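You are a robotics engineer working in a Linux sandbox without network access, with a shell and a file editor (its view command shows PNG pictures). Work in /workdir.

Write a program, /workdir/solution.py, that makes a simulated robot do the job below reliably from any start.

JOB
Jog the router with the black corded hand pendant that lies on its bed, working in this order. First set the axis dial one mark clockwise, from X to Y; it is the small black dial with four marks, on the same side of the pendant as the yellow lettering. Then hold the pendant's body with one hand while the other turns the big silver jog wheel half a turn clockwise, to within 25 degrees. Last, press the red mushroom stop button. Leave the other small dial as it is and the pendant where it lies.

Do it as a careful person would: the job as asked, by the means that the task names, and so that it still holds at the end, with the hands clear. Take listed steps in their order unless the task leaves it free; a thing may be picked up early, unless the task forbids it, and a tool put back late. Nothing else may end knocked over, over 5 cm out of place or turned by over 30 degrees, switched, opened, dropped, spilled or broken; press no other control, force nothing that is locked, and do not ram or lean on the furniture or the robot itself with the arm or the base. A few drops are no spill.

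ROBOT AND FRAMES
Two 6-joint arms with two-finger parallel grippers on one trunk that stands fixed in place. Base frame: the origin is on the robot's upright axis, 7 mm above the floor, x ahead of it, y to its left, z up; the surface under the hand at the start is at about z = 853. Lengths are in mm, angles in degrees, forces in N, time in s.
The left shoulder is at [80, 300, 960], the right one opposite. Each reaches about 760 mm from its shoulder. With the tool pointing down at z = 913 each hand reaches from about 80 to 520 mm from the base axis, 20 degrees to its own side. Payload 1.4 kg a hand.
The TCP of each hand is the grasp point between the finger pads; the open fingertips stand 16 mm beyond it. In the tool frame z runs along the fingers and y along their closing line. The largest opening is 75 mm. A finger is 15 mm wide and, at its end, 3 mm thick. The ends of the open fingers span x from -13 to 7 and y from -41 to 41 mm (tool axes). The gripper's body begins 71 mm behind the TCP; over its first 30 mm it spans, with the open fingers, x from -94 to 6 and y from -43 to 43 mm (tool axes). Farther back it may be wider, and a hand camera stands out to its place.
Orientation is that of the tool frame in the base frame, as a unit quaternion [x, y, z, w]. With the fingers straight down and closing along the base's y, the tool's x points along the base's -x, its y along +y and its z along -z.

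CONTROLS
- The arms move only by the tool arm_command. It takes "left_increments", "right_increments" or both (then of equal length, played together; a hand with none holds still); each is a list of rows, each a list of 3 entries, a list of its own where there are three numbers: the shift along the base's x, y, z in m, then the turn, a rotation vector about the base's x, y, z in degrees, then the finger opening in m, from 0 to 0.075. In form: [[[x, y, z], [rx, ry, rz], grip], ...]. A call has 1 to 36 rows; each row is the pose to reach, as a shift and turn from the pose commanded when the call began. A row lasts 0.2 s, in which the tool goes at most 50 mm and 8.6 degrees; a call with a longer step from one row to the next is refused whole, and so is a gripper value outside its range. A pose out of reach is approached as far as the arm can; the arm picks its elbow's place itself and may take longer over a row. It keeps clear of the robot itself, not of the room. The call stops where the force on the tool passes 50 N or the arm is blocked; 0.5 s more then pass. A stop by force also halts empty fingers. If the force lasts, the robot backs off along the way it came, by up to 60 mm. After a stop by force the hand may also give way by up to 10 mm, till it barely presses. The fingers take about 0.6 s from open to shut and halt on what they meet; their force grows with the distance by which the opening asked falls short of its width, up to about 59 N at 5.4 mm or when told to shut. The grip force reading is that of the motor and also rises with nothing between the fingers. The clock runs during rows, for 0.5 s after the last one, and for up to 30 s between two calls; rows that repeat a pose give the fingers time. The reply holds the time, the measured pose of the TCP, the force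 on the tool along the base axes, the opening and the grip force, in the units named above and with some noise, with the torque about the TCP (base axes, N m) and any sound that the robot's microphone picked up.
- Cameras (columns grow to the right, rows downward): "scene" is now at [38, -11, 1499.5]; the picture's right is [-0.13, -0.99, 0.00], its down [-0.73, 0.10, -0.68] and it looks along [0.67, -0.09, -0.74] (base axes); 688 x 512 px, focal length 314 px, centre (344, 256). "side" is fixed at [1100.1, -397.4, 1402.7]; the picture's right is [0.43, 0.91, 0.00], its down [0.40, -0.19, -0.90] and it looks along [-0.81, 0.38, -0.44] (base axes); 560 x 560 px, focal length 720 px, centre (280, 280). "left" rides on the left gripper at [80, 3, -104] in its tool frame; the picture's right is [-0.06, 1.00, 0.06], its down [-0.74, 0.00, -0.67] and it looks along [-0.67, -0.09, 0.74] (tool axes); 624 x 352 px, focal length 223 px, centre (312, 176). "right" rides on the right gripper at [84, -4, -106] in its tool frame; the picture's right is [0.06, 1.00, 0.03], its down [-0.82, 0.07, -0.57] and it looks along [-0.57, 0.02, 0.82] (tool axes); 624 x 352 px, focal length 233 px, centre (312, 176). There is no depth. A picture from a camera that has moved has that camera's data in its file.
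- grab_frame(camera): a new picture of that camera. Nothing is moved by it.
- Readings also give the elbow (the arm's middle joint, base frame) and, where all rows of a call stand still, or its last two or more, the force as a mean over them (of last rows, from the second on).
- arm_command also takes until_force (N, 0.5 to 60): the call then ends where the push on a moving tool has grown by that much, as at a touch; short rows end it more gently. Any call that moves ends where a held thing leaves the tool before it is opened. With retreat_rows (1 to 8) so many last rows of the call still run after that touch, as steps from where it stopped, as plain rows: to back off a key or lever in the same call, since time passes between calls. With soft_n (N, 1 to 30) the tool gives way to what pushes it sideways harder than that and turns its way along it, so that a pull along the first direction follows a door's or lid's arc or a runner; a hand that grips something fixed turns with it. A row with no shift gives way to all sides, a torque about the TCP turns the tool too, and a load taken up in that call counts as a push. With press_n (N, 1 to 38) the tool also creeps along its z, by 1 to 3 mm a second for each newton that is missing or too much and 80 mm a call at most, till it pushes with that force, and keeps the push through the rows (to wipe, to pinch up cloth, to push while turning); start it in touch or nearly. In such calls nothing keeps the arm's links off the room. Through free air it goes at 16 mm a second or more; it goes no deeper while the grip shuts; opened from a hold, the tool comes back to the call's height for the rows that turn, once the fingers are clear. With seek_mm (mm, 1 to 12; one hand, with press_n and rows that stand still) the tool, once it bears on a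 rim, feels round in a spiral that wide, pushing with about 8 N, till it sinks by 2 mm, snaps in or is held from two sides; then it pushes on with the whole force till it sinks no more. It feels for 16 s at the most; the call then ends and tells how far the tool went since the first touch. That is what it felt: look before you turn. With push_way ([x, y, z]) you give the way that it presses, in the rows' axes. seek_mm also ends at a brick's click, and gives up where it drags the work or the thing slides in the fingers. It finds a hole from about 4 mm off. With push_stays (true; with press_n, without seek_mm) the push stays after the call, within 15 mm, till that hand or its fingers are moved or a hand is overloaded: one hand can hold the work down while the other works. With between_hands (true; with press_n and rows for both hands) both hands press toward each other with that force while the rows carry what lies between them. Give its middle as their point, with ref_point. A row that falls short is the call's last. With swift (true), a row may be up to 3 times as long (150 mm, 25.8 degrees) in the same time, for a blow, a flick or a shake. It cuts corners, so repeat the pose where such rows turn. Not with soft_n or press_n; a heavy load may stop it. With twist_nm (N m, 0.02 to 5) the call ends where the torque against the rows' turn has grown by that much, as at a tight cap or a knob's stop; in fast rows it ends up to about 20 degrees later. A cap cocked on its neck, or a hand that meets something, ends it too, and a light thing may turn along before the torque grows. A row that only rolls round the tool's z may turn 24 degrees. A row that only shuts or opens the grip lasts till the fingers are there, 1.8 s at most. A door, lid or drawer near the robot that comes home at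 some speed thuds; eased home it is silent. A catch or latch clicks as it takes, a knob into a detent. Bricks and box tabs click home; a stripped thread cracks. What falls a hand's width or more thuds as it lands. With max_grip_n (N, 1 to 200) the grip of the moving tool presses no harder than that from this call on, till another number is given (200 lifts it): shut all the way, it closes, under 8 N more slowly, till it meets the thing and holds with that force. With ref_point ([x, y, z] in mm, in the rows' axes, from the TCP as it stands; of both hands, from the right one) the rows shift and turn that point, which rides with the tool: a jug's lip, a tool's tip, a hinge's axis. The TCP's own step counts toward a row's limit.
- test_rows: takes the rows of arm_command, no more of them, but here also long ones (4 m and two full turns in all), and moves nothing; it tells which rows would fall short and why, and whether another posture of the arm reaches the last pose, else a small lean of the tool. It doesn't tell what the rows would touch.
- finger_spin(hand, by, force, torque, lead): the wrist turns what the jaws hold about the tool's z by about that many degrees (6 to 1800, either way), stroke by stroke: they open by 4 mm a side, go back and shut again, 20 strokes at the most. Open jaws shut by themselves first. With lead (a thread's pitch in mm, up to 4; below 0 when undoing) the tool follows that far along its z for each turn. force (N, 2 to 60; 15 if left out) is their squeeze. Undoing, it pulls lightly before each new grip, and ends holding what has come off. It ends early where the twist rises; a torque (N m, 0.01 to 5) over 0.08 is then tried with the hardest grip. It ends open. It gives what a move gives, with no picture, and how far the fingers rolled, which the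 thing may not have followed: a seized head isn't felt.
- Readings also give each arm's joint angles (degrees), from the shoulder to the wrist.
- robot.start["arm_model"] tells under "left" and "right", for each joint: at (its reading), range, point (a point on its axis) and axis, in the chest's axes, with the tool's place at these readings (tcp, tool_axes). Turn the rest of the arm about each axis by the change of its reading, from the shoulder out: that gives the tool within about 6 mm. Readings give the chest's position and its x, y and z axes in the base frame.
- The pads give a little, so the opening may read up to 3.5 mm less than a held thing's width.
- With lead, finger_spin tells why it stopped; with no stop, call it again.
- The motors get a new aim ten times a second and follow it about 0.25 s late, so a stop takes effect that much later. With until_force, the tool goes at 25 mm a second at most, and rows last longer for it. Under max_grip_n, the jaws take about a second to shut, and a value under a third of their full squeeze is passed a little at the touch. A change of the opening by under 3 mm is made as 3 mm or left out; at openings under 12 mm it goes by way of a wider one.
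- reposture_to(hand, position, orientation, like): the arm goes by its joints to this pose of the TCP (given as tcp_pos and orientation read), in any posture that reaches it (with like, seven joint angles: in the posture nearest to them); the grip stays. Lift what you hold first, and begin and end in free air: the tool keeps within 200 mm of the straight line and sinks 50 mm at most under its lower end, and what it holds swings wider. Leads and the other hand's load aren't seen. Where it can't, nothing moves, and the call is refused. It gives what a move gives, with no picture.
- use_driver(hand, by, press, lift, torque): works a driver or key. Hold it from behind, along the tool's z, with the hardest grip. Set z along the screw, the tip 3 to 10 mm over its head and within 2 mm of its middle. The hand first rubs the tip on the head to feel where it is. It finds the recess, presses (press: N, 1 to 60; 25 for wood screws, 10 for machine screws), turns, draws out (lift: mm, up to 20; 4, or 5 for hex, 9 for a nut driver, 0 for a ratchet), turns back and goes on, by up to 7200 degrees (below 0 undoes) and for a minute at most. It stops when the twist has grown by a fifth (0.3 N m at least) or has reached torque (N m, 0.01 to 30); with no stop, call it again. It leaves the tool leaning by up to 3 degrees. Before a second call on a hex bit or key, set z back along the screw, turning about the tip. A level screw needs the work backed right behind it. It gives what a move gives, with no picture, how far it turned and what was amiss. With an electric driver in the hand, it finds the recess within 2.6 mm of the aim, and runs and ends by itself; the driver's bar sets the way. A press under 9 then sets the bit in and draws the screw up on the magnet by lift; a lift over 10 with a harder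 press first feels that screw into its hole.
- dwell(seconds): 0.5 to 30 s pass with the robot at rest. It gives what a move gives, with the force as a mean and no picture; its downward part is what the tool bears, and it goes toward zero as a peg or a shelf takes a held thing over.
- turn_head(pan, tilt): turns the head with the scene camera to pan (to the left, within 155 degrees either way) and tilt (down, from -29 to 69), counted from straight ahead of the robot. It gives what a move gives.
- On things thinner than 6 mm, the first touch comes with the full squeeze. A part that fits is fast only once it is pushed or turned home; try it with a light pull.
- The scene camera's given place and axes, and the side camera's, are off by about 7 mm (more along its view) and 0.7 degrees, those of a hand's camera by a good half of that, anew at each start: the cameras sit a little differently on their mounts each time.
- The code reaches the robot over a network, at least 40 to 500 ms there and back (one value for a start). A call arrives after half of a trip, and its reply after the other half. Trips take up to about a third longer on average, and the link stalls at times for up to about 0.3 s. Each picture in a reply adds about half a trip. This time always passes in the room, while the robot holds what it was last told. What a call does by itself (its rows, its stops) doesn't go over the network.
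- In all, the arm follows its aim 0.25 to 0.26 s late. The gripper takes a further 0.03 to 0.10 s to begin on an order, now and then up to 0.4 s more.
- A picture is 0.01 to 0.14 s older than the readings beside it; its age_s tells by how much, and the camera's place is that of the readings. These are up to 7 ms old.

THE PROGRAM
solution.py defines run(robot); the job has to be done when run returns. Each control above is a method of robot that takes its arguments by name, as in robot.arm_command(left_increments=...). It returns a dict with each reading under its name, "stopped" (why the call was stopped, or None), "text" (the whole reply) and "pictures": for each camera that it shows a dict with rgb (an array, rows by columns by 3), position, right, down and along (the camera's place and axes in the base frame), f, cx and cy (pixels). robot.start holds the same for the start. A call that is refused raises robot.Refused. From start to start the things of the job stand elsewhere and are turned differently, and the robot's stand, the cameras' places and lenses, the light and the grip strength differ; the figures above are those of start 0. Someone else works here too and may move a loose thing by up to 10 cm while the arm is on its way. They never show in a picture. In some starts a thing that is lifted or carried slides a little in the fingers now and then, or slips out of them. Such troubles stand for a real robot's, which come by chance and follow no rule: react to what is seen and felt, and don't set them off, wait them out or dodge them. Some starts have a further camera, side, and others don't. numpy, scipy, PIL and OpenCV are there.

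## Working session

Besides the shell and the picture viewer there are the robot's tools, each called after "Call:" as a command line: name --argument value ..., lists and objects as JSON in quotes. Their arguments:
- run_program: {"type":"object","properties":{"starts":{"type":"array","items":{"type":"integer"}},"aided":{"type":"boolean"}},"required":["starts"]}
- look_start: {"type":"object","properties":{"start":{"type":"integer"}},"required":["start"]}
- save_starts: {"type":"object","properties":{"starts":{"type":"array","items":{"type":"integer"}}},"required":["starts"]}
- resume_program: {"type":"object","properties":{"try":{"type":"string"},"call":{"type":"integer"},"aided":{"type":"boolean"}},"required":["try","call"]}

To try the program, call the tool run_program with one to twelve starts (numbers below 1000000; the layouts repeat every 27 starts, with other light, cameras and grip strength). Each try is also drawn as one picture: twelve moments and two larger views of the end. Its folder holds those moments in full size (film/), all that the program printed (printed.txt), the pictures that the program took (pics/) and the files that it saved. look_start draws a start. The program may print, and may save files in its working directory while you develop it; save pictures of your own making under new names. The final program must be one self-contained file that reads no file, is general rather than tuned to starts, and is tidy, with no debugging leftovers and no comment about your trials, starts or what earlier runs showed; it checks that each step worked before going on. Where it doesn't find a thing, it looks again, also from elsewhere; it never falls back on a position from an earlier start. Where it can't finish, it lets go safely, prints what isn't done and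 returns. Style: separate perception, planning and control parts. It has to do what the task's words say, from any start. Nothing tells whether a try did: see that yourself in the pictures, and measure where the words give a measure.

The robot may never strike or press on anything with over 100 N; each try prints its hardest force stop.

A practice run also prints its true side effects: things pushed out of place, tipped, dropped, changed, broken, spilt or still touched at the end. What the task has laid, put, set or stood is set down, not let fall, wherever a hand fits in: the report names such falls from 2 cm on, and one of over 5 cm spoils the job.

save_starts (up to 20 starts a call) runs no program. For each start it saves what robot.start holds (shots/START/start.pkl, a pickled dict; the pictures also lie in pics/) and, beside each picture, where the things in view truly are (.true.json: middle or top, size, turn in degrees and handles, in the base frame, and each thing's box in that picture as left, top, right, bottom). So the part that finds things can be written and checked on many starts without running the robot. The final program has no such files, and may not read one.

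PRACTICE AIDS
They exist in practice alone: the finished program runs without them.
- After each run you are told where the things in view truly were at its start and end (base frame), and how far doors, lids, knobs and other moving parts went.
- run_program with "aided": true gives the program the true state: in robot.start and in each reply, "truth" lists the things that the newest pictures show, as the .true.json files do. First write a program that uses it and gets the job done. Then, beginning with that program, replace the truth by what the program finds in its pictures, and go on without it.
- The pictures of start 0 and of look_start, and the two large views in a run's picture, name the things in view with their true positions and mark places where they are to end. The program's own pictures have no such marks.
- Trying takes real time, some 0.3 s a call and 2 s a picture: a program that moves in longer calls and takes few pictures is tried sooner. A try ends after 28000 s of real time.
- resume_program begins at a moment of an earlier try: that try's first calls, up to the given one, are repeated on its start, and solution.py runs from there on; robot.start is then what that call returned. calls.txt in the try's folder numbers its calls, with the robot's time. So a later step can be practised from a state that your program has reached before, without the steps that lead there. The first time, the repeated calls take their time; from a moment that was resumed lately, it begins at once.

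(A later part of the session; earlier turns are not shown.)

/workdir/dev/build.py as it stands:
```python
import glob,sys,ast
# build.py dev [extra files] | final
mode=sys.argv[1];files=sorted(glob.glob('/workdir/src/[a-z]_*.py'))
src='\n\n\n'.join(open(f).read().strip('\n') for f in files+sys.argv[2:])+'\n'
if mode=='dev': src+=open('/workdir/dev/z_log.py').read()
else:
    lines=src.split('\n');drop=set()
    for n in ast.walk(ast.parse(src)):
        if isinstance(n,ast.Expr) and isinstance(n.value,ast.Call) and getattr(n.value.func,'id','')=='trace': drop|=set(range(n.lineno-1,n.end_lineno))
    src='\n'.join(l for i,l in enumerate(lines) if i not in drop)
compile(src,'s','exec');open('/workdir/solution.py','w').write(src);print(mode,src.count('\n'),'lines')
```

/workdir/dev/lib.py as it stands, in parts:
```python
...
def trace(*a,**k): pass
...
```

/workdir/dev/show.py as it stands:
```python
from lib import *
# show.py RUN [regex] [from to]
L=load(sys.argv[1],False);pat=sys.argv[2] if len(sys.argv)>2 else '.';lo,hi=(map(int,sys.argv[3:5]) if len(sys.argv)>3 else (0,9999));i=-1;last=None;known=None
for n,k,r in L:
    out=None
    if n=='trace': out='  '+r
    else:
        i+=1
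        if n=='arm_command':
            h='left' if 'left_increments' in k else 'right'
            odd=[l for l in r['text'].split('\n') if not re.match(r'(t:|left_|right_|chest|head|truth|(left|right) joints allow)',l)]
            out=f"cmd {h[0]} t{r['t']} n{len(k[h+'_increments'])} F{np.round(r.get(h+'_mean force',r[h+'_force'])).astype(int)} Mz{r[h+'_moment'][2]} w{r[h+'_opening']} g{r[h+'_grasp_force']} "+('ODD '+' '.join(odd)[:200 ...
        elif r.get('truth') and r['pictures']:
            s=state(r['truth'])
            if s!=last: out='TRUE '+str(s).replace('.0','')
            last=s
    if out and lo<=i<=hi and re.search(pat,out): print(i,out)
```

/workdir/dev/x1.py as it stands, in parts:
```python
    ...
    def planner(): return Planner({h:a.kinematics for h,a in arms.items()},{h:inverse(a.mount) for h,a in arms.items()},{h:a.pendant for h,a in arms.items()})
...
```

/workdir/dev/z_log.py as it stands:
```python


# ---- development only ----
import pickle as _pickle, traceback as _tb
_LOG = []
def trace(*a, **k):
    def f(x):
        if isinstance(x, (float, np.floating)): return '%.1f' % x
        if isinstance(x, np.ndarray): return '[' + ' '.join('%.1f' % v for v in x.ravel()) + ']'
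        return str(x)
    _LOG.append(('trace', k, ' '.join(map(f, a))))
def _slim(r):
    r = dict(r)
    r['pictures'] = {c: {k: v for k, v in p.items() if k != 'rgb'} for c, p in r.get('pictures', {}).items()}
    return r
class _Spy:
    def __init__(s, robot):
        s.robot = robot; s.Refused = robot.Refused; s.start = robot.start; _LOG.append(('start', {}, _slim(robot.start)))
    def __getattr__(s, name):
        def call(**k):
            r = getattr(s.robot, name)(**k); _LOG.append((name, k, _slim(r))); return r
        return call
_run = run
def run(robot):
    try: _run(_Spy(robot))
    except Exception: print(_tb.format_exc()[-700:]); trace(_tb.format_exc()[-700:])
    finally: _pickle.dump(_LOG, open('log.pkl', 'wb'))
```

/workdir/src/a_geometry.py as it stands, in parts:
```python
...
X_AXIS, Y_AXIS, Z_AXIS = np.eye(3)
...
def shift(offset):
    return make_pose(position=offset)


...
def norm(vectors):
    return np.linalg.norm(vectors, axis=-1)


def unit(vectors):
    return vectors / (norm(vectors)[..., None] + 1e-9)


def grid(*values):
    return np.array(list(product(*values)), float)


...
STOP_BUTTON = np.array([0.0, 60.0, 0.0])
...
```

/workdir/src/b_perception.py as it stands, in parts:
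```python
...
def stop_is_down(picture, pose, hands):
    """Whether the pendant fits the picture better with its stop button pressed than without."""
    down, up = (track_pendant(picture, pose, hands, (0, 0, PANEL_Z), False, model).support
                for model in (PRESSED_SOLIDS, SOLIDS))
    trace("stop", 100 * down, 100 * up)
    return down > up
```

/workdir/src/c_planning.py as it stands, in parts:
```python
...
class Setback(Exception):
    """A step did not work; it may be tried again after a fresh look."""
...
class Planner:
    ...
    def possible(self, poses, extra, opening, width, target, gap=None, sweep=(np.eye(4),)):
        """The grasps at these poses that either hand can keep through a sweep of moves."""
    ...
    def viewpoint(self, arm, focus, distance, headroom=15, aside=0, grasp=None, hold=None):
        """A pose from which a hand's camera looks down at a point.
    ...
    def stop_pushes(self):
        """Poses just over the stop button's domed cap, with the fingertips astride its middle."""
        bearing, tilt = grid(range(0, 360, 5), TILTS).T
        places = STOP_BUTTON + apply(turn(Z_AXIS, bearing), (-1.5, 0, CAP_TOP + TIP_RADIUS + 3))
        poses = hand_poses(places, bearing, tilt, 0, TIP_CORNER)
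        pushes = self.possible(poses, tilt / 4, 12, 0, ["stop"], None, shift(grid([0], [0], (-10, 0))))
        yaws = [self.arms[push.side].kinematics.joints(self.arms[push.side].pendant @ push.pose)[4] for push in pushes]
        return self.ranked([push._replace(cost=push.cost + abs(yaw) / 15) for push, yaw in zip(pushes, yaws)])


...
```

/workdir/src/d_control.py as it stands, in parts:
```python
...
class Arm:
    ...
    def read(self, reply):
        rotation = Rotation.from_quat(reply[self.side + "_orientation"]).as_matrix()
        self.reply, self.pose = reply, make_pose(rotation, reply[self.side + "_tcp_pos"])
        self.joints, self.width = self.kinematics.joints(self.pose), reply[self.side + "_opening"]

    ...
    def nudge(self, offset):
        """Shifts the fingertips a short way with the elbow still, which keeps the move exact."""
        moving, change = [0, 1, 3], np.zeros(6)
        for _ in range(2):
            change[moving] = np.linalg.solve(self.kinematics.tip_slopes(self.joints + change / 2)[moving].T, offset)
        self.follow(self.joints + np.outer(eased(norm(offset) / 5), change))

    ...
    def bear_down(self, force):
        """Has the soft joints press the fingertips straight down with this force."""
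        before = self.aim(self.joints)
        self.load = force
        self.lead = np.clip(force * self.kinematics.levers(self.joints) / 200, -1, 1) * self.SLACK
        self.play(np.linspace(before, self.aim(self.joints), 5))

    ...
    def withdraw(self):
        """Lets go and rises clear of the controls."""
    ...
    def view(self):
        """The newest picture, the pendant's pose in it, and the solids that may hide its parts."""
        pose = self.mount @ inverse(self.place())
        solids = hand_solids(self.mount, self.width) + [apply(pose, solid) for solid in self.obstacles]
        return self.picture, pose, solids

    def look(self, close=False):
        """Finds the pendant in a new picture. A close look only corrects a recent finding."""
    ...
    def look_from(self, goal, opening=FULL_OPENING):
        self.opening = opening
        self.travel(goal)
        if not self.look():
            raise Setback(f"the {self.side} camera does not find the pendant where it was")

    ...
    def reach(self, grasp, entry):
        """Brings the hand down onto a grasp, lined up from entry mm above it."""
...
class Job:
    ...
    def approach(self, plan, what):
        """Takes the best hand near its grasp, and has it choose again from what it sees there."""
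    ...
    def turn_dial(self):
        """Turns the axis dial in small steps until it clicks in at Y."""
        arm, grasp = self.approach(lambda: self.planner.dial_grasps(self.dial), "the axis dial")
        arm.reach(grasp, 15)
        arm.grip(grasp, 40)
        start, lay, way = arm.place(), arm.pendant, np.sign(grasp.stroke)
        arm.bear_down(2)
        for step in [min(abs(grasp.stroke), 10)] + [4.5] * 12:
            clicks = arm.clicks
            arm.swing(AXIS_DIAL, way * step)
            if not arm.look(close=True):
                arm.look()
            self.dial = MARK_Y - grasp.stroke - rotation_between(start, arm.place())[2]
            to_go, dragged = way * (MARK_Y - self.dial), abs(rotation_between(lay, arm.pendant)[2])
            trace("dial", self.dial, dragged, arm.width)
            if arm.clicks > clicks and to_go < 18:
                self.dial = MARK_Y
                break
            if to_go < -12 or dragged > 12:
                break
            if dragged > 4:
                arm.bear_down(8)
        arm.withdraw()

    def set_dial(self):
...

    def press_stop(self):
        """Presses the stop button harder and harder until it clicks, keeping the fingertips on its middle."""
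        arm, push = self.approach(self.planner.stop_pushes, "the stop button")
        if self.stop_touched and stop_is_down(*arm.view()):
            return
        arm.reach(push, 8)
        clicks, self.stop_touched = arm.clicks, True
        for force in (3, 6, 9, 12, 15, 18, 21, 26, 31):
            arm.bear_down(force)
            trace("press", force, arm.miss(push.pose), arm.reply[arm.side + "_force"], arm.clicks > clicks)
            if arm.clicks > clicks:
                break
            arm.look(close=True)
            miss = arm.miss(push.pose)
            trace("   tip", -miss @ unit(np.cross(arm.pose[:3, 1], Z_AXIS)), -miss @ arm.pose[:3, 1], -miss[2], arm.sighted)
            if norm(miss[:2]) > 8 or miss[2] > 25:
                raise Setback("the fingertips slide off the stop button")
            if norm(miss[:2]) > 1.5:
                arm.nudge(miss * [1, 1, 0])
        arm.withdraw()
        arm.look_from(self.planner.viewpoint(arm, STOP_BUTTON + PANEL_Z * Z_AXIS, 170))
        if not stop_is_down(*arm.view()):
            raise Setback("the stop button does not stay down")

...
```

```bash
cd /workdir && python3 - <<'E'
p='src/d_control.py';s=open(p).read()
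old=s[s.index('    def press_stop(self):'):s.index('        arm.withdraw()\n        arm.look_from(self.planner.viewpoint(arm, STOP_BUTTON')]
new='''    def keep_centred(self, arm, push):
        """Holds the fingertips back from creeping off the stop button's dome."""
        arm.look(close=True)
        miss = arm.miss(push.pose)
        trace("   tip", -miss @ unit(np.cross(arm.pose[:3, 1], Z_AXIS)), -miss @ arm.pose[:3, 1], -miss[2], arm.sighted)
        if norm(miss[:2]) > 8 or miss[2] > 25:
            raise Setback("the fingertips slide off the stop button")
        if norm(miss[:2]) > 2.5:
            arm.nudge(miss * [0.8, 0.8, 0])

    def press_stop(self):
        """Presses the stop button harder and harder until it clicks."""
        arm, push = self.approach(self.planner.stop_pushes, "the stop button")
        if self.stop_touched and stop_is_down(*arm.view()):
            return
        arm.reach(push, 8)
        clicks, self.stop_touched = arm.clicks, True
        for force in (3, 6, 9, 12, 15, 18, 21, 26, 31):
            arm.bear_down(force)
            trace("press", force, arm.miss(push.pose), arm.reply[arm.side + "_force"], arm.clicks > clicks)
            if arm.clicks == clicks:
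                self.keep_centred(arm, push)
            if arm.clicks > clicks:
                break
'''
s=s.replace(old,new);open(p,'w').write(s)
p='src/c_planning.py';s=open(p).read()
old='''        pushes = self.possible(poses, tilt / 4, 12, 0, ["stop"], None, shift(grid([0], [0], (-10, 0))))
'''
new='''        extra = tilt / 15 + np.maximum(tilt - 40, 0) / 5  # a level hand gives way too much at the wrist
        pushes = self.possible(poses, extra, 12, 0, ["stop"], None, shift(grid([0], [0], (-10, 0))))
'''
assert old in s;s=s.replace(old,new);open(p,'w').write(s)
E
cd dev; for s in 5401 5408; do echo == $s; python3 show.py 017_start$s 'REACH|CHOOSE|grip|swing|WHEEL =|SETB|ODD|dial' | cut -c1-135 | grep -v "stops so far: .$"; done
```

```text
== 5401
17   REACH left 19.0 3.3 64.0 [-31.7 53.3 44.0 31.9 -51.5 -34.4]
33   grip left 19.0 21.9
35   swing 10.0 [-0.2 -0.2 -2.1] [-0.1 0.2 -0.1] 21.9 58.4
36   dial -5.1 0.1 21.9
37   swing 4.5 [-0.3 -0.5 -0.4] [-0.1 -0.0 0.1] 21.9 62.8
38   dial -0.3 0.0 21.9
39   swing 4.5 [-0.1 0.1 -0.7] [-0.1 0.0 -0.1] 21.9 66.3
40   dial 3.7 0.3 21.9
41   swing 4.5 [-0.2 -0.2 -0.3] [-0.0 0.2 -0.1] 21.9 69.5
42   dial 8.2 0.2 21.9
43   swing 4.5 [0.1 -0.1 -0.2] [-0.1 0.1 0.2] 21.9 72.3
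44   dial 12.5 0.6 21.9
45 cmd l t69.3 n3 F[ 4 -3  2] Mz0.07 w21.9 g38.6 ODD heard: click
45   swing 4.5 [-0.2 -0.5 -0.4] [0.1 -0.1 0.2] 21.9 74.3
46   dial 17.4 0.4 21.9
57   CHOOSE 10.1 10.1 72.0 20.0
60   CHOOSE 10.1 10.1 72.0 20.0
60   REACH left 72.0 1.2 52.0 [-7.1 52.0 45.1 43.0 39.6 42.1]
80   grip left 72.0 72.1
88   WHEEL = 0.0 0.0
89   CHOOSE 10.1 10.1 72.0 20.0
93   CHOOSE 10.1 10.1 72.0 20.0
93   REACH right 46.4 10.1 66.0 [25.8 65.5 26.1 20.5 -13.1 -5.5]
109   grip right 46.4 45.6
110   swing 20.0 [-0.3 -0.3 0.0] [-0.3 -0.0 -0.2] 45.6 27.3
117   swing -19.8 [1.7 -3.4 -2.9] [-0.0 0.4 -0.6] 68.6 13.2
132   grip right 46.4 45.1
133   swing 20.0 [0.8 -1.0 0.1] [-0.2 -0.5 -0.3] 45.1 17.9
136   swing -19.7 [-1.3 -0.7 -1.3] [0.1 0.8 0.2] 68.0 19.8
141   grip right 46.4 46.2
142   swing 20.0 [0.6 -0.8 0.3] [-0.1 -0.2 -0.5] 46.2 22.6
147   swing -19.5 [0.3 -2.8 -3.7] [0.1 0.7 -0.4] 68.0 19.4
152   grip right 46.4 45.1
153   swing 20.0 [0.6 -0.5 0.6] [0.0 -0.1 -0.4] 45.1 21.8
156   swing -19.6 [-0.8 0.9 2.4] [0.2 0.1 0.8] 68.0 25.0
159   grip right 46.4 45.9
160   swing 20.0 [0.3 -0.3 0.5] [-0.3 -0.0 -0.8] 45.9 26.7
163   swing -19.2 [-0.5 0.4 1.6] [0.1 0.5 0.8] 67.8 19.8
166   grip right 46.4 45.4
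167   swing 20.0 [0.8 -1.2 0.4] [-0.3 -0.2 -0.1] 45.4 20.7
170   swing -19.9 [-2.0 1.0 1.4] [0.7 0.4 0.5] 68.3 14.2
173   grip right 46.4 46.2
174   swing 20.0 [1.1 -1.1 0.3] [-0.3 -0.2 -0.5] 46.2 18.9
177   swing -19.5 [-0.5 -1.3 -3.9] [0.0 0.8 0.2] 68.3 17.2
188   grip right 46.4 58.1
197   WHEEL = 134.0 134.0
198   CHOOSE 8.6 8.6 72.0 20.0
202   CHOOSE 8.0 8.0 72.0 20.0
202   REACH right 46.4 8.0 66.0 [25.7 66.4 24.5 21.0 -13.5 -5.6]
212   grip right 46.4 58.6
221   WHEEL = 132.0 132.0
222   CHOOSE 8.7 8.7 72.0 15.0
226   CHOOSE 8.4 8.4 72.0 20.0
226   REACH right 46.4 8.4 66.0 [25.7 67.0 23.3 21.8 -13.8 -5.5]
240   grip right 46.4 46.2
241   swing 20.0 [0.1 -0.5 0.4] [-0.2 0.0 -0.2] 46.2 26.1
246   swing -19.8 [1.2 -1.4 -1.4] [-0.0 0.7 0.2] 68.3 20.2
259   grip right 46.4 58.6
268   WHEEL = 150.0 148.0
269   CHOOSE 7.5 7.5 72.0 20.0
273   CHOOSE 7.2 7.2 72.0 20.0
273   REACH right 46.4 7.2 66.0 [25.7 65.6 25.8 20.8 -13.2 -5.6]
283   grip right 46.4 45.9
284   swing 20.0 [0.1 0.5 0.9] [-0.2 -0.2 -0.3] 45.9 26.7
287   swing -19.7 [2.5 -4.9 2.7] [0.2 0.1 0.0] 68.9 18.9
296   grip right 46.4 45.4
297   swing 10.9 [0.9 -0.4 -0.4] [0.0 0.2 -0.4] 45.4 23.4
306   WHEEL = 186.0 188.0
319   REACH left 0 3.5 44.0 [-16.5 43.8 45.4 43.4 0.2 1.8]
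330 cmd l t445.6 n5 F[ 2 -1  9] Mz-0.02 w12.4 g0.0 ODD heard: click
== 5408
17   REACH left 7.0 0.5 36.0 [-32.9 43.7 47.4 62.9 -26.3 -43.5]
29   grip left 7.0 8.1
31   swing 10.0 [-0.7 -0.5 -1.1] [-0.0 -0.2 -0.9] 8.1 54.0
32   dial -7.4 0.5 8.1
33   swing 4.5 [-0.1 0.1 0.4] [-0.1 -0.0 0.1] 8.1 56.4
34   dial -3.1 0.1 8.1
35   swing 4.5 [0.4 0.5 -0.3] [0.0 0.1 -0.1] 8.1 58.4
36   dial 1.4 0.3 8.1
37   swing 4.5 [0.0 0.1 -0.1] [0.1 -0.2 -0.0] 8.1 60.4
38   dial 6.0 0.4 8.1
39   swing 4.5 [-0.5 -0.2 0.0] [-0.1 0.1 0.3] 8.1 61.5
40   dial 11.0 0.6 8.1
41 cmd l t66.2 n3 F[ 6 -4  2] Mz0.13 w8.1 g43.2 ODD heard: click
41   swing 4.5 [0.2 0.2 -0.2] [0.2 -0.2 -0.1] 8.1 63.0
42   dial 15.5 0.7 8.1
55   CHOOSE 6.0 5.1 72.0 20.0
62   CHOOSE 6.0 5.0 72.0 20.0
62   REACH left 72.0 1.8 56.0 [-37.8 20.7 105.0 2.6 -31.2 -23.3]
76   grip left 72.0 72.2
84   WHEEL = 0.0 2.0
85   CHOOSE 5.7 5.7 72.0 20.0
89   CHOOSE 6.3 6.3 72.0 20.0
89   REACH right 46.4 6.3 64.0 [25.2 59.1 35.0 29.7 -47.0 -27.7]
101   grip right 46.4 45.1
102   swing 20.0 [5.0 -2.5 -3.8] [-0.4 0.4 -2.1] 45.1 55.6
109   swing -17.9 [2.6 -3.3 -6.1] [0.7 0.4 -0.6] 68.3 41.2
116   grip right 46.4 46.2
117   swing 20.0 [4.3 -2.1 -4.4] [-0.8 0.6 -1.7] 46.2 60.3
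124   swing -18.3 [0.8 -3.6 -7.8] [0.8 0.5 -0.6] 68.0 36.1
137   grip right 46.4 46.2
138   swing 20.0 [4.3 -2.5 -3.9] [-1.3 0.5 -1.0] 46.2 56.9
147   swing -19.0 [0.8 -3.1 -7.4] [0.9 0.7 -0.8] 68.3 37.8
152   grip right 46.4 45.4
153   swing 20.0 [5.3 -2.0 -4.4] [-0.8 0.4 -2.0] 45.4 58.6
160   swing -18.0 [1.5 -4.5 -7.1] [0.7 0.8 -0.5] 68.6 33.8
165   grip right 46.4 45.4
166   swing 20.0 [6.6 -2.0 -3.9] [-1.2 0.6 -1.6] 45.4 55.3
175   swing -18.4 [3.0 -3.2 -5.6] [0.4 0.1 -0.6] 68.3 36.1
182   grip right 46.4 58.8
191   WHEEL = 94.0 98.0
192   CHOOSE 4.7 4.7 72.0 15.0
196   CHOOSE 4.9 4.9 72.0 15.0
196   REACH right 46.4 4.9 64.0 [26.4 57.7 38.0 25.3 -42.8 -23.4]
210 cmd r t272.3 n6 F[0 0 0] Mz-0.03 w46.2 g15.5 ODD stopped in row 3 (right hand): the held thing left the tool; the commanded pose is
210   SETBACK the right arm was stopped: stopped in row 3 (right hand): the held thing left the tool; the commanded pose is now the mea
229   CHOOSE 5.6 5.1 72.0 15.0
232   CHOOSE 5.9 5.9 72.0 30.0
232   REACH right 72.0 2.3 56.0 [52.5 42.4 66.6 22.0 42.2 37.5]
252   grip right 72.0 72.5
260   WHEEL = 94.0 98.0
261   CHOOSE 3.7 3.7 72.0 20.0
265   CHOOSE 3.7 3.7 72.0 20.0
265   REACH left 46.4 3.7 44.0 [-18.6 43.3 53.8 40.0 17.0 17.8]
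273   grip left 46.4 45.4
274   swing 20.0 [-0.0 -1.0 0.6] [-0.4 0.2 -0.4] 45.4 40.2
277   swing -19.6 [-0.8 -3.5 2.3] [0.3 0.3 -0.0] 68.3 52.4
282   grip left 46.4 44.5
283   swing 20.0 [0.2 -0.7 0.9] [-0.4 0.7 -0.1] 44.5 34.2
286   swing -19.9 [0.9 1.3 2.4] [-0.1 -0.6 0.2] 68.6 53.3
289   grip left 46.4 45.6
290   swing 20.0 [-0.2 -2.2 1.3] [-0.2 0.3 -0.8] 45.6 37.5
293   swing -19.2 [0.9 1.3 1.4] [-0.1 -0.0 0.6] 68.6 53.0
296   grip left 46.4 45.9
297   swing 20.0 [-0.1 -1.9 0.6] [-0.1 0.3 -0.6] 45.9 37.9
300   swing -19.4 [0.5 -0.6 0.4] [0.0 0.5 0.2] 68.9 52.4
305   grip left 46.4 45.4
306   swing 9.7 [0.1 -0.4 1.1] [0.0 0.0 -0.5] 45.4 46.8
314   WHEEL = 184.0 184.0
328   REACH left 0 1.7 20.0 [-27.4 40.6 44.7 73.9 0.7 0.6]
337 cmd l t474.1 n5 F[0 0 2] Mz-0.01 w11.8 g0.4 ODD heard: click
```

```bash
cd /workdir && python3 dev/build.py dev && cat dev/summ.py
```

```text
dev 1396 lines
from lib import *
for d in sorted(x for p in sys.argv[1].split(',') for x in glob.glob(f'/workdir/runs/{p}')):
    if not os.path.exists(d+'/log.pkl'): continue
    L=load(os.path.basename(d),False);T=[r for n,k,r in L if n=='trace']
    R=[t.split() for t in T if t.startswith('REACH')]
    lat=[float(re.search(r'\] (\S+) \[',t).group(1)) for t in T if t.startswith('press') and re.search(r'\] (\S+) \[',t)]
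    print(os.path.basename(d),' '.join(f'{r[1][0]}{float(r[2]):.0f}/t{float(r[4]):.0f}' for r in R),'| press',[t.split()[1] for t in T if t.startswith('press')][-1:],max(map(abs,lat),default=-1),[t[5:] for t in T if t.startswith('stop')],'| W',[t[8:].replace('.0','') for t in T if t.startswith('WHEEL =')],'S',sum(t.startswith('SETB') for t in T))
```

Call:
run_program --starts '[8103,8109,8111,8113,8115,8117,8118,8122,8124,8125]' --aided true

```text
start 8103: the program ran to its end; ended at 324 s after 212 calls; force stops 0; side effects: none; picture: runs/022_start8103/film.png
truly, at the start (base frame, mm): axis selector dial middle [650.0, -93.0, 901.0], turned to -15.0 degrees (shut -45.0, open 45.0); jog pendant middle [636.0, -105.0, 871.0], turned -113.0 degrees; jog wheel middle [585.0, -84.0, 901.0], turned to -0.0 degrees (shut 0.0, open 360.0); emergency stop button middle [684.0, -126.0, 910.0], slid to 0.0 (shut 0.0, open 4.0); pendant cord middle [642.0, 172.0, 787.0]; step selector dial middle [637.0, -124.0, 901.0], turned to 0.0 degrees (shut -35.0, open 35.0); seat slat middle [705.0, -612.0, 858.0], turned 2.0 degrees
truly, at the end (base frame, mm): axis selector dial middle [648.0, -95.0, 901.0], turned to 15.0 degrees (shut -45.0, open 45.0); jog pendant middle [634.0, -107.0, 871.0], turned -112.0 degrees; jog wheel middle [582.0, -86.0, 901.0], turned to 183.8 degrees (shut 0.0, open 360.0); emergency stop button middle [683.0, -126.0, 906.0], slid to 4.5 (shut 0.0, open 4.0); step selector dial middle [636.0, -125.0, 901.0], turned to -0.0 degrees (shut -35.0, open 35.0); pendant cord middle [641.0, 171.0, 786.0]
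truly, parts that move: axis selector dial turns from -45 (shut) to 45 (open) degrees: -15 at the start, -15 to 30.8 on the way, 15 at the end; jog wheel turns from 0 (shut) to 360 (open) degrees: -0 at the start, -0 to 183.8 on the way, 183.8 at the end; emergency stop button slides from 0 (shut) to 4 (open) mm: 0 at the start, 0 to 4.5 on the way, 4.5 at the end; step selector dial turns from -35 (shut) to 35 (open) degrees: 0 at the start, 0 to 0 on the way, -0 at the end; primary mouse button slides from 0 (shut) to 2 (open) mm: -0 at the start, -0 to -0 on the way, -0 at the end; secondary mouse button slides from 0 (shut) to 2 (open) mm: -0 at the start, -0 to -0 on the way, -0 at the end; wooden clamp knob turns from -180 (shut) to 1800 (open) degrees: -128 at the start, -128 to -128 on the way, -128 at the end; wooden clamp arm turns from 0 (shut) to 80 (open) degrees: 0 at the start, 0 to 0 on the way, 0 at the end
Done: axis dial at Y, wheel turned by 182 degrees, stop button pressed.

start 8109: the program ran to its end; ended at 275 s after 169 calls; force stops 0; side effects: none; picture: runs/022_start8109/film.png
truly, at the start (base frame, mm): axis selector dial middle [544.0, -41.0, 916.0], turned to -15.0 degrees (shut -45.0, open 45.0); jog pendant middle [562.0, -37.0, 886.0], turned 38.0 degrees; jog wheel middle [596.0, -81.0, 915.0], turned to -0.0 degrees (shut 0.0, open 360.0); emergency stop button middle [529.0, 4.0, 924.0], slid to 0.0 (shut 0.0, open 4.0); pendant cord middle [688.0, 105.0, 815.0]; step selector dial middle [570.0, -20.0, 916.0], turned to -0.0 degrees (shut -35.0, open 35.0); brass setting block middle [789.0, 151.0, 877.0], turned -93.0 degrees
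truly, at the end (base frame, mm): axis selector dial middle [544.0, -42.0, 916.0], turned to 15.0 degrees (shut -45.0, open 45.0); jog pendant middle [562.0, -39.0, 886.0], turned 37.0 degrees; jog wheel middle [596.0, -83.0, 915.0], turned to 176.8 degrees (shut 0.0, open 360.0); emergency stop button middle [530.0, 3.0, 920.0], slid to 4.5 (shut 0.0, open 4.0); step selector dial middle [570.0, -22.0, 916.0], turned to 0.0 degrees (shut -35.0, open 35.0); pendant cord middle [687.0, 104.0, 815.0]; brass setting block middle [789.0, 151.0, 877.0], turned -93.0 degrees
truly, parts that move: axis selector dial turns from -45 (shut) to 45 (open) degrees: -15 at the start, -15 to 15 on the way, 15 at the end; jog wheel turns from 0 (shut) to 360 (open) degrees: -0 at the start, -0 to 176.8 on the way, 176.8 at the end; emergency stop button slides from 0 (shut) to 4 (open) mm: 0 at the start, 0 to 4.5 on the way, 4.5 at the end; step selector dial turns from -35 (shut) to 35 (open) degrees: -0 at the start, -0 to -0 on the way, 0 at the end; wooden clamp knob turns from -180 (shut) to 1800 (open) degrees: -128 at the start, -128 to -128 on the way, -128 at the end; wooden clamp arm turns from 0 (shut) to 80 (open) degrees: 0 at the start, 0 to 0 on the way, 0 at the end; spindle head slides from -70 (shut) to 75 (open) mm: -0 at the start, -0 to -0 on the way, -0 at the end; brush skirt slides from 0 (shut) to 30 (open) mm: -0 at the start, -0 to -0 on the way, -0 at the end
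Done: axis dial at Y, wheel turned by 174 degrees, stop button pressed.

start 8111: the program ran to its end; ended at 255 s after 156 calls; force stops 0; side effects: none; picture: runs/022_start8111/film.png
truly, at the start (base frame, mm): axis selector dial middle [635.0, -40.0, 906.0], turned to -15.0 degrees (shut -45.0, open 45.0); jog pendant middle [651.0, -50.0, 876.0], turned -3.0 degrees; jog wheel middle [649.0, -105.0, 905.0], turned to -0.0 degrees (shut 0.0, open 360.0); emergency stop button middle [654.0, 3.0, 914.0], slid to 0.0 (shut 0.0, open 4.0); pendant cord middle [641.0, 67.0, 814.0]; secondary mouse button middle [741.0, -170.0, 878.0], slid to -0.0 (shut 0.0, open 2.0); step selector dial middle [668.0, -42.0, 906.0], turned to 0.0 degrees (shut -35.0, open 35.0); scroll wheel middle [753.0, -169.0, 878.0], turned to 0.0 degrees (shut 0.0, open 360.0); computer mouse middle [751.0, -142.0, 874.0], turned -85.0 degrees; primary mouse button middle [766.0, -168.0, 878.0], slid to -0.0 (shut 0.0, open 2.0); brass setting block middle [765.0, 111.0, 866.0], turned -96.0 degrees
truly, at the end (base frame, mm): axis selector dial middle [637.0, -40.0, 906.0], turned to 15.0 degrees (shut -45.0, open 45.0); jog pendant middle [653.0, -50.0, 876.0], turned -3.0 degrees; jog wheel middle [650.0, -105.0, 905.0], turned to 177.8 degrees (shut 0.0, open 360.0); emergency stop button middle [655.0, 3.0, 910.0], slid to 4.5 (shut 0.0, open 4.0); step selector dial middle [670.0, -42.0, 906.0], turned to 0.0 degrees (shut -35.0, open 35.0); secondary mouse button middle [741.0, -170.0, 878.0], slid to -0.0 (shut 0.0, open 2.0); pendant cord middle [642.0, 68.0, 814.0]; scroll wheel middle [753.0, -169.0, 878.0], turned to 0.0 degrees (shut 0.0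, open 360.0); primary mouse button middle [766.0, -168.0, 878.0], slid to -0.0 (shut 0.0, open 2.0); computer mouse middle [751.0, -142.0, 874.0], turned -85.0 degrees; brass setting block middle [765.0, 111.0, 866.0], turned -96.0 degrees
truly, parts that move: axis selector dial turns from -45 (shut) to 45 (open) degrees: -15 at the start, -15.1 to 16.2 on the way, 15 at the end; jog wheel turns from 0 (shut) to 360 (open) degrees: -0 at the start, -0.3 to 177.8 on the way, 177.8 at the end; emergency stop button slides from 0 (shut) to 4 (open) mm: 0 at the start, 0 to 4.5 on the way, 4.5 at the end; secondary mouse button slides from 0 (shut) to 2 (open) mm: -0 at the start, -0 to -0 on the way, -0 at the end; step selector dial turns from -35 (shut) to 35 (open) degrees: 0 at the start, 0 to 0 on the way, 0 at the end; scroll wheel turns from 0 (shut) to 360 (open) degrees: 0 at the start, 0 to 0 on the way, 0 at the end; primary mouse button slides from 0 (shut) to 2 (open) mm: -0 at the start, -0 to -0 on the way, -0 at the end; wooden clamp knob turns from -180 (shut) to 1800 (open) degrees: -128 at the start, -128 to -128 on the way, -128 at the end
Done: axis dial at Y, wheel turned by 174 degrees, stop button pressed.

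start 8113: the program ran to its end; ended at 304 s after 146 calls; force stops 0; side effects: none; picture: runs/022_start8113/film.png
truly, at the start (base frame, mm): axis selector dial middle [536.0, -99.0, 901.0], turned to -15.0 degrees (shut -45.0, open 45.0); jog pendant middle [525.0, -85.0, 871.0], turned 155.0 degrees; jog wheel middle [548.0, -35.0, 901.0], turned to 0.0 degrees (shut 0.0, open 360.0); emergency stop button middle [503.0, -133.0, 910.0], slid to 0.0 (shut 0.0, open 4.0); step selector dial middle [506.0, -86.0, 901.0], turned to 0.0 degrees (shut -35.0, open 35.0); pendant cord middle [655.0, 195.0, 722.0]; brass setting block middle [746.0, 163.0, 862.0], turned -92.0 degrees
truly, at the end (base frame, mm): axis selector dial middle [539.0, -100.0, 901.0], turned to 15.0 degrees (shut -45.0, open 45.0); jog pendant middle [528.0, -86.0, 871.0], turned 156.0 degrees; jog wheel middle [550.0, -35.0, 901.0], turned to 180.1 degrees (shut 0.0, open 360.0); emergency stop button middle [507.0, -134.0, 905.0], slid to 4.5 (shut 0.0, open 4.0); step selector dial middle [509.0, -87.0, 901.0], turned to -0.0 degrees (shut -35.0, open 35.0); pendant cord middle [655.0, 195.0, 722.0]; brass setting block middle [746.0, 163.0, 862.0], turned -92.0 degrees
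truly, parts that move: axis selector dial turns from -45 (shut) to 45 (open) degrees: -15 at the start, -19.1 to 15 on the way, 15 at the end; jog wheel turns from 0 (shut) to 360 (open) degrees: 0 at the start, -0.1 to 180.1 on the way, 180.1 at the end; emergency stop button slides from 0 (shut) to 4 (open) mm: 0 at the start, 0 to 4.5 on the way, 4.5 at the end; step selector dial turns from -35 (shut) to 35 (open) degrees: 0 at the start, 0 to 0 on the way, -0 at the end; wooden clamp knob turns from -180 (shut) to 1800 (open) degrees: -128 at the start, -128 to -128 on the way, -128 at the end; secondary mouse button slides from 0 (shut) to 2 (open) mm: -0 at the start, -0 to -0 on the way, -0 at the end; wooden clamp arm turns from 0 (shut) to 80 (open) degrees: 0 at the start, 0 to 0 on the way, 0 at the end; spindle head slides from -70 (shut) to 75 (open) mm: -0 at the start, -0 to -0 on the way, -0 at the end
Done: axis dial at Y, wheel turned by 178 degrees, stop button pressed.

start 8115: the program ran to its end; ended at 287 s after 165 calls; force stops 0; side effects: none; picture: runs/022_start8115/film.png
truly, at the start (base frame, mm): axis selector dial middle [569.0, -22.0, 908.0], turned to -15.0 degrees (shut -45.0, open 45.0); jog pendant middle [563.0, -5.0, 877.0], turned 138.0 degrees; jog wheel middle [600.0, 36.0, 907.0], turned to 0.0 degrees (shut 0.0, open 360.0); emergency stop button middle [527.0, -44.0, 916.0], slid to 0.0 (shut 0.0, open 4.0); step selector dial middle [545.0, 0.0, 908.0], turned to 0.0 degrees (shut -35.0, open 35.0); pendant cord middle [759.0, 201.0, 717.0]
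truly, at the end (base frame, mm): axis selector dial middle [571.0, -24.0, 908.0], turned to 15.0 degrees (shut -45.0, open 45.0); jog pendant middle [565.0, -6.0, 877.0], turned 137.0 degrees; jog wheel middle [603.0, 35.0, 907.0], turned to 181.4 degrees (shut 0.0, open 360.0); emergency stop button middle [529.0, -45.0, 912.0], slid to 4.5 (shut 0.0, open 4.0); step selector dial middle [547.0, -1.0, 908.0], turned to -0.0 degrees (shut -35.0, open 35.0)
truly, parts that move: axis selector dial turns from -45 (shut) to 45 (open) degrees: -15 at the start, -15 to 15 on the way, 15 at the end; jog wheel turns from 0 (shut) to 360 (open) degrees: 0 at the start, 0 to 181.4 on the way, 181.4 at the end; emergency stop button slides from 0 (shut) to 4 (open) mm: 0 at the start, 0 to 4.5 on the way, 4.5 at the end; step selector dial turns from -35 (shut) to 35 (open) degrees: 0 at the start, 0 to 0 on the way, -0 at the end; secondary mouse button slides from 0 (shut) to 2 (open) mm: -0 at the start, -0 to -0 on the way, -0 at the end; wooden clamp knob turns from -180 (shut) to 1800 (open) degrees: -128 at the start, -128 to -128 on the way, -128 at the end; wooden clamp arm turns from 0 (shut) to 80 (open) degrees: 0 at the start, 0 to 0 on the way, 0 at the end; brush skirt slides from 0 (shut) to 30 (open) mm: -0 at the start, -0 to -0 on the way, -0 at the end
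Done: axis dial at Y, wheel turned by 182 degrees, stop button pressed.

start 8117: the program ran to its end; ended at 280 s after 167 calls; force stops 0; side effects: none; picture: runs/022_start8117/film.png
truly, at the start (base frame, mm): axis selector dial middle [606.0, 11.0, 910.0], turned to -15.0 degrees (shut -45.0, open 45.0); jog pendant middle [596.0, -5.0, 880.0], turned -97.0 degrees; jog wheel middle [541.0, 2.0, 910.0], turned to -0.0 degrees (shut 0.0, open 360.0); emergency stop button middle [648.0, -11.0, 919.0], slid to 0.0 (shut 0.0, open 4.0); pendant cord middle [528.0, 267.0, 801.0]; brass setting block middle [712.0, 307.0, 872.0], turned -83.0 degrees; step selector dial middle [602.0, -22.0, 910.0], turned to 0.0 degrees (shut -35.0, open 35.0); computer mouse middle [738.0, 95.0, 879.0], turned 12.0 degrees; wooden clamp knob middle [787.0, 157.0, 924.0], turned to -128.0 degrees (shut -180.0, open 1800.0); secondary mouse button middle [767.0, 88.0, 883.0], slid to -0.0 (shut 0.0, open 2.0); wooden clamp arm middle [813.0, 157.0, 879.0], turned to 0.0 degrees (shut 0.0, open 80.0)
truly, at the end (base frame, mm): axis selector dial middle [607.0, 7.0, 910.0], turned to 15.0 degrees (shut -45.0, open 45.0); jog pendant middle [597.0, -9.0, 880.0], turned -95.0 degrees; jog wheel middle [542.0, -4.0, 910.0], turned to 181.9 degrees (shut 0.0, open 360.0); emergency stop button middle [650.0, -13.0, 915.0], slid to 4.5 (shut 0.0, open 4.0); pendant cord middle [529.0, 264.0, 801.0]; brass setting block middle [712.0, 307.0, 872.0], turned -83.0 degrees; step selector dial middle [604.0, -26.0, 910.0], turned to -0.0 degrees (shut -35.0, open 35.0); computer mouse middle [738.0, 95.0, 879.0], turned 12.0 degrees; wooden clamp knob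 middle [787.0, 157.0, 924.0], turned to -128.0 degrees (shut -180.0, open 1800.0); primary mouse button middle [762.0, 113.0, 883.0], slid to -0.0 (shut 0.0, open 2.0); wooden clamp washer middle [787.0, 157.0, 890.0], slid to -0.5 (shut -2.0, open 8.0); scroll wheel middle [764.0, 101.0, 883.0], turned to 0.0 degrees (shut 0.0, open 360.0); secondary mouse button middle [767.0, 88.0, 883.0], slid to -0.0 (shut 0.0, open 2.0)
truly, parts that move: axis selector dial turns from -45 (shut) to 45 (open) degrees: -15 at the start, -15 to 15 on the way, 15 at the end; jog wheel turns from 0 (shut) to 360 (open) degrees: -0 at the start, -0.5 to 181.9 on the way, 181.9 at the end; emergency stop button slides from 0 (shut) to 4 (open) mm: 0 at the start, 0 to 4.5 on the way, 4.5 at the end; step selector dial turns from -35 (shut) to 35 (open) degrees: 0 at the start, 0 to 0 on the way, -0 at the end; wooden clamp knob turns from -180 (shut) to 1800 (open) degrees: -128 at the start, -128 to -128 on the way, -128 at the end; secondary mouse button slides from 0 (shut) to 2 (open) mm: -0 at the start, -0 to -0 on the way, -0 at the end; wooden clamp arm turns from 0 (shut) to 80 (open) degrees: 0 at the start, 0 to 0 on the way, 0 at the end; spindle head slides from -70 (shut) to 75 (open) mm: -0 at the start, -0 to -0 on the way, -0 at the end
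Done: axis dial at Y, wheel turned by 180 degrees, stop button pressed.

start 8118: the program ran to its end; ended at 253 s after 144 calls; force stops 0; side effects: none; picture: runs/022_start8118/film.png
truly, at the start (base frame, mm): axis selector dial middle [582.0, -110.0, 905.0], turned to -15.0 degrees (shut -45.0, open 45.0); jog pendant middle [576.0, -127.0, 875.0], turned -81.0 degrees; jog wheel middle [522.0, -136.0, 905.0], turned to 0.0 degrees (shut 0.0, open 360.0); emergency stop button middle [628.0, -120.0, 913.0], slid to 0.0 (shut 0.0, open 4.0); step selector dial middle [587.0, -142.0, 905.0], turned to 0.0 degrees (shut -35.0, open 35.0); pendant cord middle [589.0, 83.0, 807.0]
truly, at the end (base frame, mm): axis selector dial middle [585.0, -114.0, 905.0], turned to 15.0 degrees (shut -45.0, open 45.0); jog pendant middle [578.0, -132.0, 875.0], turned -84.0 degrees; jog wheel middle [523.0, -138.0, 905.0], turned to 178.1 degrees (shut 0.0, open 360.0); emergency stop button middle [631.0, -126.0, 909.0], slid to 4.5 (shut 0.0, open 4.0); step selector dial middle [589.0, -147.0, 905.0], turned to -0.0 degrees (shut -35.0, open 35.0); pendant cord middle [590.0, 84.0, 806.0]
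truly, parts that move: axis selector dial turns from -45 (shut) to 45 (open) degrees: -15 at the start, -17.8 to 15.8 on the way, 15 at the end; jog wheel turns from 0 (shut) to 360 (open) degrees: 0 at the start, 0 to 178.1 on the way, 178.1 at the end; emergency stop button slides from 0 (shut) to 4 (open) mm: 0 at the start, 0 to 4.5 on the way, 4.5 at the end; step selector dial turns from -35 (shut) to 35 (open) degrees: 0 at the start, 0 to 0 on the way, -0 at the end; wooden clamp knob turns from -180 (shut) to 1800 (open) degrees: -128 at the start, -128 to -128 on the way, -128 at the end; wooden clamp arm turns from 0 (shut) to 80 (open) degrees: 0 at the start, 0 to 0 on the way, 0 at the end; spindle head slides from -70 (shut) to 75 (open) mm: -0 at the start, -0 to -0 on the way, -0 at the end; brush skirt slides from 0 (shut) to 30 (open) mm: -0 at the start, -0 to -0 on the way, -0 at the end
Done: axis dial at Y, wheel turned by 180 degrees, stop button pressed.

start 8122: the program ran to its end; ended at 301 s after 163 calls; force stops 0; side effects: none; picture: runs/022_start8122/film.png
truly, at the start (base frame, mm): axis selector dial middle [673.0, -12.0, 912.0], turned to -15.0 degrees (shut -45.0, open 45.0); jog pendant middle [691.0, -17.0, 882.0], turned 11.0 degrees; jog wheel middle [701.0, -72.0, 912.0], turned to -0.0 degrees (shut 0.0, open 360.0); emergency stop button middle [682.0, 34.0, 921.0], slid to 0.0 (shut 0.0, open 4.0); pendant cord middle [674.0, 105.0, 839.0]; brass setting block middle [780.0, 191.0, 873.0], turned -90.0 degrees; step selector dial middle [706.0, -6.0, 912.0], turned to 0.0 degrees (shut -35.0, open 35.0)
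truly, at the end (base frame, mm): axis selector dial middle [679.0, -12.0, 912.0], turned to 15.0 degrees (shut -45.0, open 45.0); jog pendant middle [697.0, -16.0, 882.0], turned 13.0 degrees; jog wheel middle [710.0, -71.0, 912.0], turned to 183.3 degrees (shut 0.0, open 360.0); emergency stop button middle [685.0, 35.0, 916.0], slid to 4.5 (shut 0.0, open 4.0); pendant cord middle [678.0, 107.0, 838.0]; brass setting block middle [780.0, 191.0, 873.0], turned -90.0 degrees; step selector dial middle [711.0, -4.0, 912.0], turned to -0.0 degrees (shut -35.0, open 35.0)
truly, parts that move: axis selector dial turns from -45 (shut) to 45 (open) degrees: -15 at the start, -15 to 16.4 on the way, 15 at the end; jog wheel turns from 0 (shut) to 360 (open) degrees: -0 at the start, -0.3 to 183.3 on the way, 183.3 at the end; emergency stop button slides from 0 (shut) to 4 (open) mm: 0 at the start, 0 to 4.5 on the way, 4.5 at the end; step selector dial turns from -35 (shut) to 35 (open) degrees: 0 at the start, 0 to 0 on the way, -0 at the end; wooden clamp knob turns from -180 (shut) to 1800 (open) degrees: -128 at the start, -128 to -128 on the way, -128 at the end; secondary mouse button slides from 0 (shut) to 2 (open) mm: -0 at the start, -0 to -0 on the way, -0 at the end; wooden clamp arm turns from 0 (shut) to 80 (open) degrees: 0 at the start, 0 to 0 on the way, 0 at the end; scroll wheel turns from 0 (shut) to 360 (open) degrees: 0 at the start, 0 to 0 on the way, 0 at the end
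Done: axis dial at Y, wheel turned by 178 degrees, stop button pressed.

start 8124: the program ran to its end; ended at 444 s after 311 calls; force stops 0; side effects: none; picture: runs/022_start8124/film.png
truly, at the start (base frame, mm): axis selector dial middle [667.0, 22.0, 909.0], turned to -15.0 degrees (shut -45.0, open 45.0); jog pendant middle [683.0, 30.0, 878.0], turned 56.0 degrees; jog wheel middle [728.0, -1.0, 908.0], turned to -0.0 degrees (shut 0.0, open 360.0); emergency stop button middle [640.0, 60.0, 917.0], slid to 0.0 (shut 0.0, open 4.0); pendant cord middle [742.0, 218.0, 809.0]; step selector dial middle [685.0, 49.0, 909.0], turned to -0.0 degrees (shut -35.0, open 35.0); brass setting block middle [809.0, 266.0, 869.0], turned -85.0 degrees
truly, at the end (base frame, mm): axis selector dial middle [668.0, 24.0, 909.0], turned to 15.0 degrees (shut -45.0, open 45.0); jog pendant middle [684.0, 33.0, 878.0], turned 56.0 degrees; jog wheel middle [730.0, 2.0, 908.0], turned to 175.9 degrees (shut 0.0, open 360.0); emergency stop button middle [641.0, 62.0, 913.0], slid to 4.5 (shut 0.0, open 4.0); step selector dial middle [686.0, 51.0, 909.0], turned to 0.0 degrees (shut -35.0, open 35.0); pendant cord middle [743.0, 219.0, 808.0]; brass setting block middle [809.0, 266.0, 869.0], turned -85.0 degrees
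truly, parts that move: axis selector dial turns from -45 (shut) to 45 (open) degrees: -15 at the start, -15.1 to 16.9 on the way, 15 at the end; jog wheel turns from 0 (shut) to 360 (open) degrees: -0 at the start, -0 to 176.6 on the way, 175.9 at the end; emergency stop button slides from 0 (shut) to 4 (open) mm: 0 at the start, 0 to 4.5 on the way, 4.5 at the end; step selector dial turns from -35 (shut) to 35 (open) degrees: -0 at the start, -0 to -0 on the way, 0 at the end; wooden clamp knob turns from -180 (shut) to 1800 (open) degrees: -128 at the start, -128 to -128 on the way, -128 at the end; wooden clamp arm turns from 0 (shut) to 80 (open) degrees: 0 at the start, 0 to 0 on the way, 0 at the end; secondary mouse button slides from 0 (shut) to 2 (open) mm: -0 at the start, -0 to -0 on the way, -0 at the end; spindle head slides from -70 (shut) to 75 (open) mm: -0 at the start, -0 to -0 on the way, -0 at the end
Done: axis dial at Y, wheel turned by 174 degrees, stop button pressed.

start 8125: the program ran to its end; ended at 260 s after 149 calls; force stops 0; side effects: none; picture: runs/022_start8125/film.png
truly, at the start (base frame, mm): axis selector dial middle [571.0, -20.0, 911.0], turned to -15.0 degrees (shut -45.0, open 45.0); jog pendant middle [572.0, -39.0, 881.0], turned -61.0 degrees; jog wheel middle [524.0, -65.0, 911.0], turned to -0.0 degrees (shut 0.0, open 360.0); emergency stop button middle [618.0, -13.0, 920.0], slid to 0.0 (shut 0.0, open 4.0); pendant cord middle [564.0, 123.0, 808.0]; step selector dial middle [587.0, -49.0, 911.0], turned to 0.0 degrees (shut -35.0, open 35.0); computer mouse middle [729.0, -115.0, 880.0], turned -41.0 degrees; secondary mouse button middle [741.0, -142.0, 884.0], slid to -0.0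 (shut 0.0, open 2.0); scroll wheel middle [750.0, -133.0, 884.0], turned to 0.0 degrees (shut 0.0, open 360.0); primary mouse button middle [758.0, -123.0, 884.0], slid to -0.0 (shut 0.0, open 2.0); brass setting block middle [765.0, 124.0, 873.0], turned -97.0 degrees
truly, at the end (base frame, mm): axis selector dial middle [576.0, -29.0, 911.0], turned to 15.0 degrees (shut -45.0, open 45.0); jog pendant middle [579.0, -48.0, 881.0], turned -53.0 degrees; jog wheel middle [534.0, -82.0, 911.0], turned to 181.8 degrees (shut 0.0, open 360.0); emergency stop button middle [621.0, -16.0, 916.0], slid to 4.5 (shut 0.0, open 4.0); pendant cord middle [569.0, 113.0, 809.0]; step selector dial middle [596.0, -56.0, 911.0], turned to 0.0 degrees (shut -35.0, open 35.0); secondary mouse button middle [741.0, -142.0, 884.0], slid to -0.0 (shut 0.0, open 2.0); computer mouse middle [729.0, -115.0, 880.0], turned -41.0 degrees; scroll wheel middle [750.0, -133.0, 884.0], turned to 0.0 degrees (shut 0.0, open 360.0); primary mouse button middle [758.0, -123.0, 884.0], slid to -0.0 (shut 0.0, open 2.0); brass setting block middle [765.0, 124.0, 873.0], turned -97.0 degrees
truly, parts that move: axis selector dial turns from -45 (shut) to 45 (open) degrees: -15 at the start, -15 to 15 on the way, 15 at the end; jog wheel turns from 0 (shut) to 360 (open) degrees: -0 at the start, -0 to 181.8 on the way, 181.8 at the end; emergency stop button slides from 0 (shut) to 4 (open) mm: 0 at the start, 0 to 4.5 on the way, 4.5 at the end; step selector dial turns from -35 (shut) to 35 (open) degrees: 0 at the start, 0 to 0 on the way, 0 at the end; secondary mouse button slides from 0 (shut) to 2 (open) mm: -0 at the start, -0 to -0 on the way, -0 at the end; scroll wheel turns from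 0 (shut) to 360 (open) degrees: 0 at the start, 0 to 0 on the way, 0 at the end; primary mouse button slides from 0 (shut) to 2 (open) mm: -0 at the start, -0 to -0 on the way, -0 at the end; wooden clamp knob turns from -180 (shut) to 1800 (open) degrees: -128 at the start, -128 to -128 on the way, -128 at the end
Done: axis dial at Y, wheel turned by 182 degrees, stop button pressed.
```

```bash
cd /workdir/dev; python3 show.py 022_start8103 'REACH|grip|swing|SETB|ODD|dial|DIAL|TRUE' 0 75 | cut -c1-130; echo; python3 show.py 022_start8125 'REACH|grip|SETB|ODD|dial|TRUE' 0 90 | cut -c1-110
```

```text
0 TRUE ([636, -105, 871], -113, 0, -15, 0, -0, 0)
11   DIAL -15.0 -9.0 3.4 -15.0
14   DIAL -15.0 -9.0 7.9 -15.0
17   REACH right 7.0 8.3 42.3 [17.4 52.4 35.2 47.6 -2.2 31.3]
33   grip right 7.0 10.9
35   swing 10.0 [1.0 -0.6 -1.5] [0.1 -0.2 -0.4] 10.9 40.1
36 TRUE ([636, -104, 872], -112, 1, -4.5, 0, 0, 0)
36   dial -5.1 0.3 10.9
37   swing 4.5 [0.3 -0.7 -0.2] [0.1 0.2 0.0] 10.9 40.3
38 TRUE ([636, -104, 872], -112, 0, 0, 0, 0, 0)
38   dial -0.8 0.0 10.9
39   swing 4.5 [0.6 0.5 -0.5] [0.1 -0.6 0.0] 10.9 41.5
40 TRUE ([636, -104, 872], -112, 1, 4.5, 0, 0, 0)
40   dial 3.6 0.1 10.9
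41   swing 4.5 [0.2 -0.2 1.0] [0.2 0.5 -0.1] 10.9 40.1
42 TRUE ([636, -104, 872], -112, 0, 8.9, 0, 0, 0)
42   dial 9.0 0.9 10.9
43   swing 4.5 [0.1 0.1 -0.4] [0.2 -0.4 -0.3] 10.9 39.3
44 TRUE ([636, -104, 872], -112, 1, 13.2, 0, 0, 0)
44   dial 12.3 0.2 10.9
45   swing 4.5 [-0.0 -0.3 -0.1] [-0.3 0.5 -0.4] 10.9 37.0
46 TRUE ([636, -104, 872], -113, 0, 16.8, 0, 0, 0)
46   dial 15.4 0.8 10.9
47   swing 4.5 [0.2 0.1 0.0] [0.0 -0.1 0.2] 10.9 33.9
48 TRUE ([636, -104, 872], -113, 0, 21.5, 0, 0, 0)
48   dial 20.1 0.9 10.9
49   swing 4.5 [0.1 -0.2 -0.3] [0.1 -0.2 0.0] 10.9 29.8
50 TRUE ([636, -104, 872], -113, 1, 26.1, 0, 0, 0)
50   dial 25.0 0.5 10.9
51   swing 4.5 [0.2 -0.6 -0.1] [-0.1 0.0 0.1] 10.9 23.9
52 TRUE ([636, -105, 872], -113, 1, 30.5, 0, 0, 0)
52   dial 29.6 0.6 10.9
57 TRUE ([636, -105, 871], -113, 0, 30.7, -0, 0, 0)
57   DIAL 29.6 21.0 4.6 31.0
60   DIAL 29.6 23.0 7.9 31.0
63   REACH right 19.0 5.2 48.0 [18.1 48.0 46.7 34.7 -8.8 -12.1]
73   grip right 19.0 20.7
75   swing -10.0 [-1.1 0.7 0.3] [-0.3 -0.2 0.4] 20.7 43.1

0 TRUE ([572, -39, 881], -61, 0, -15, 0, -0, 0)
17   REACH right 7.0 0.5 44.0 [26.3 41.6 53.7 41.9 -10.2 -8.3]
29   grip right 7.0 8.0
32 TRUE ([572, -38, 881], -61, 0, -3.2, 0, 0, 0)
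32   dial -2.7 0.8 8.0
34 TRUE ([572, -38, 881], -61, 0, 1.4, 0, 0, 0)
34   dial 1.4 0.3 8.0
36 TRUE ([572, -38, 881], -61, 0, 5.5, 0, 0, 0)
36   dial 5.2 0.1 8.0
38 TRUE ([572, -38, 881], -61, 0, 10.1, 0, 0, 0)
38   dial 9.7 0.2 8.0
39 cmd r t67.3 n3 F[-4 -5  1] Mz0.08 w8.0 g42.3 ODD heard: click
40 TRUE ([572, -38, 881], -61, 0, 14.7, 0, 0, 0)
40   dial 14.2 0.2 8.0
45 TRUE ([572, -38, 881], -61, 0, 14.8, 0, 0, 0)
53   REACH left 9.4 11.3 56.0 [-21.0 57.9 37.7 30.3 24.2 17.2]
63   grip left 9.4 13.1
65 TRUE ([574, -42, 881], -58, 0, 14.9, 0, 0, 0)
68 TRUE ([575, -42, 881], -58, 0, 14.9, 0, 0, 0)
76   REACH right 46.4 11.0 32.0 [22.1 40.2 50.3 62.3 -17.8 -26.7]
78 TRUE ([575, -43, 881], -57, 0, 14.9, 0, 0, 0)
88   grip right 46.4 45.2
```

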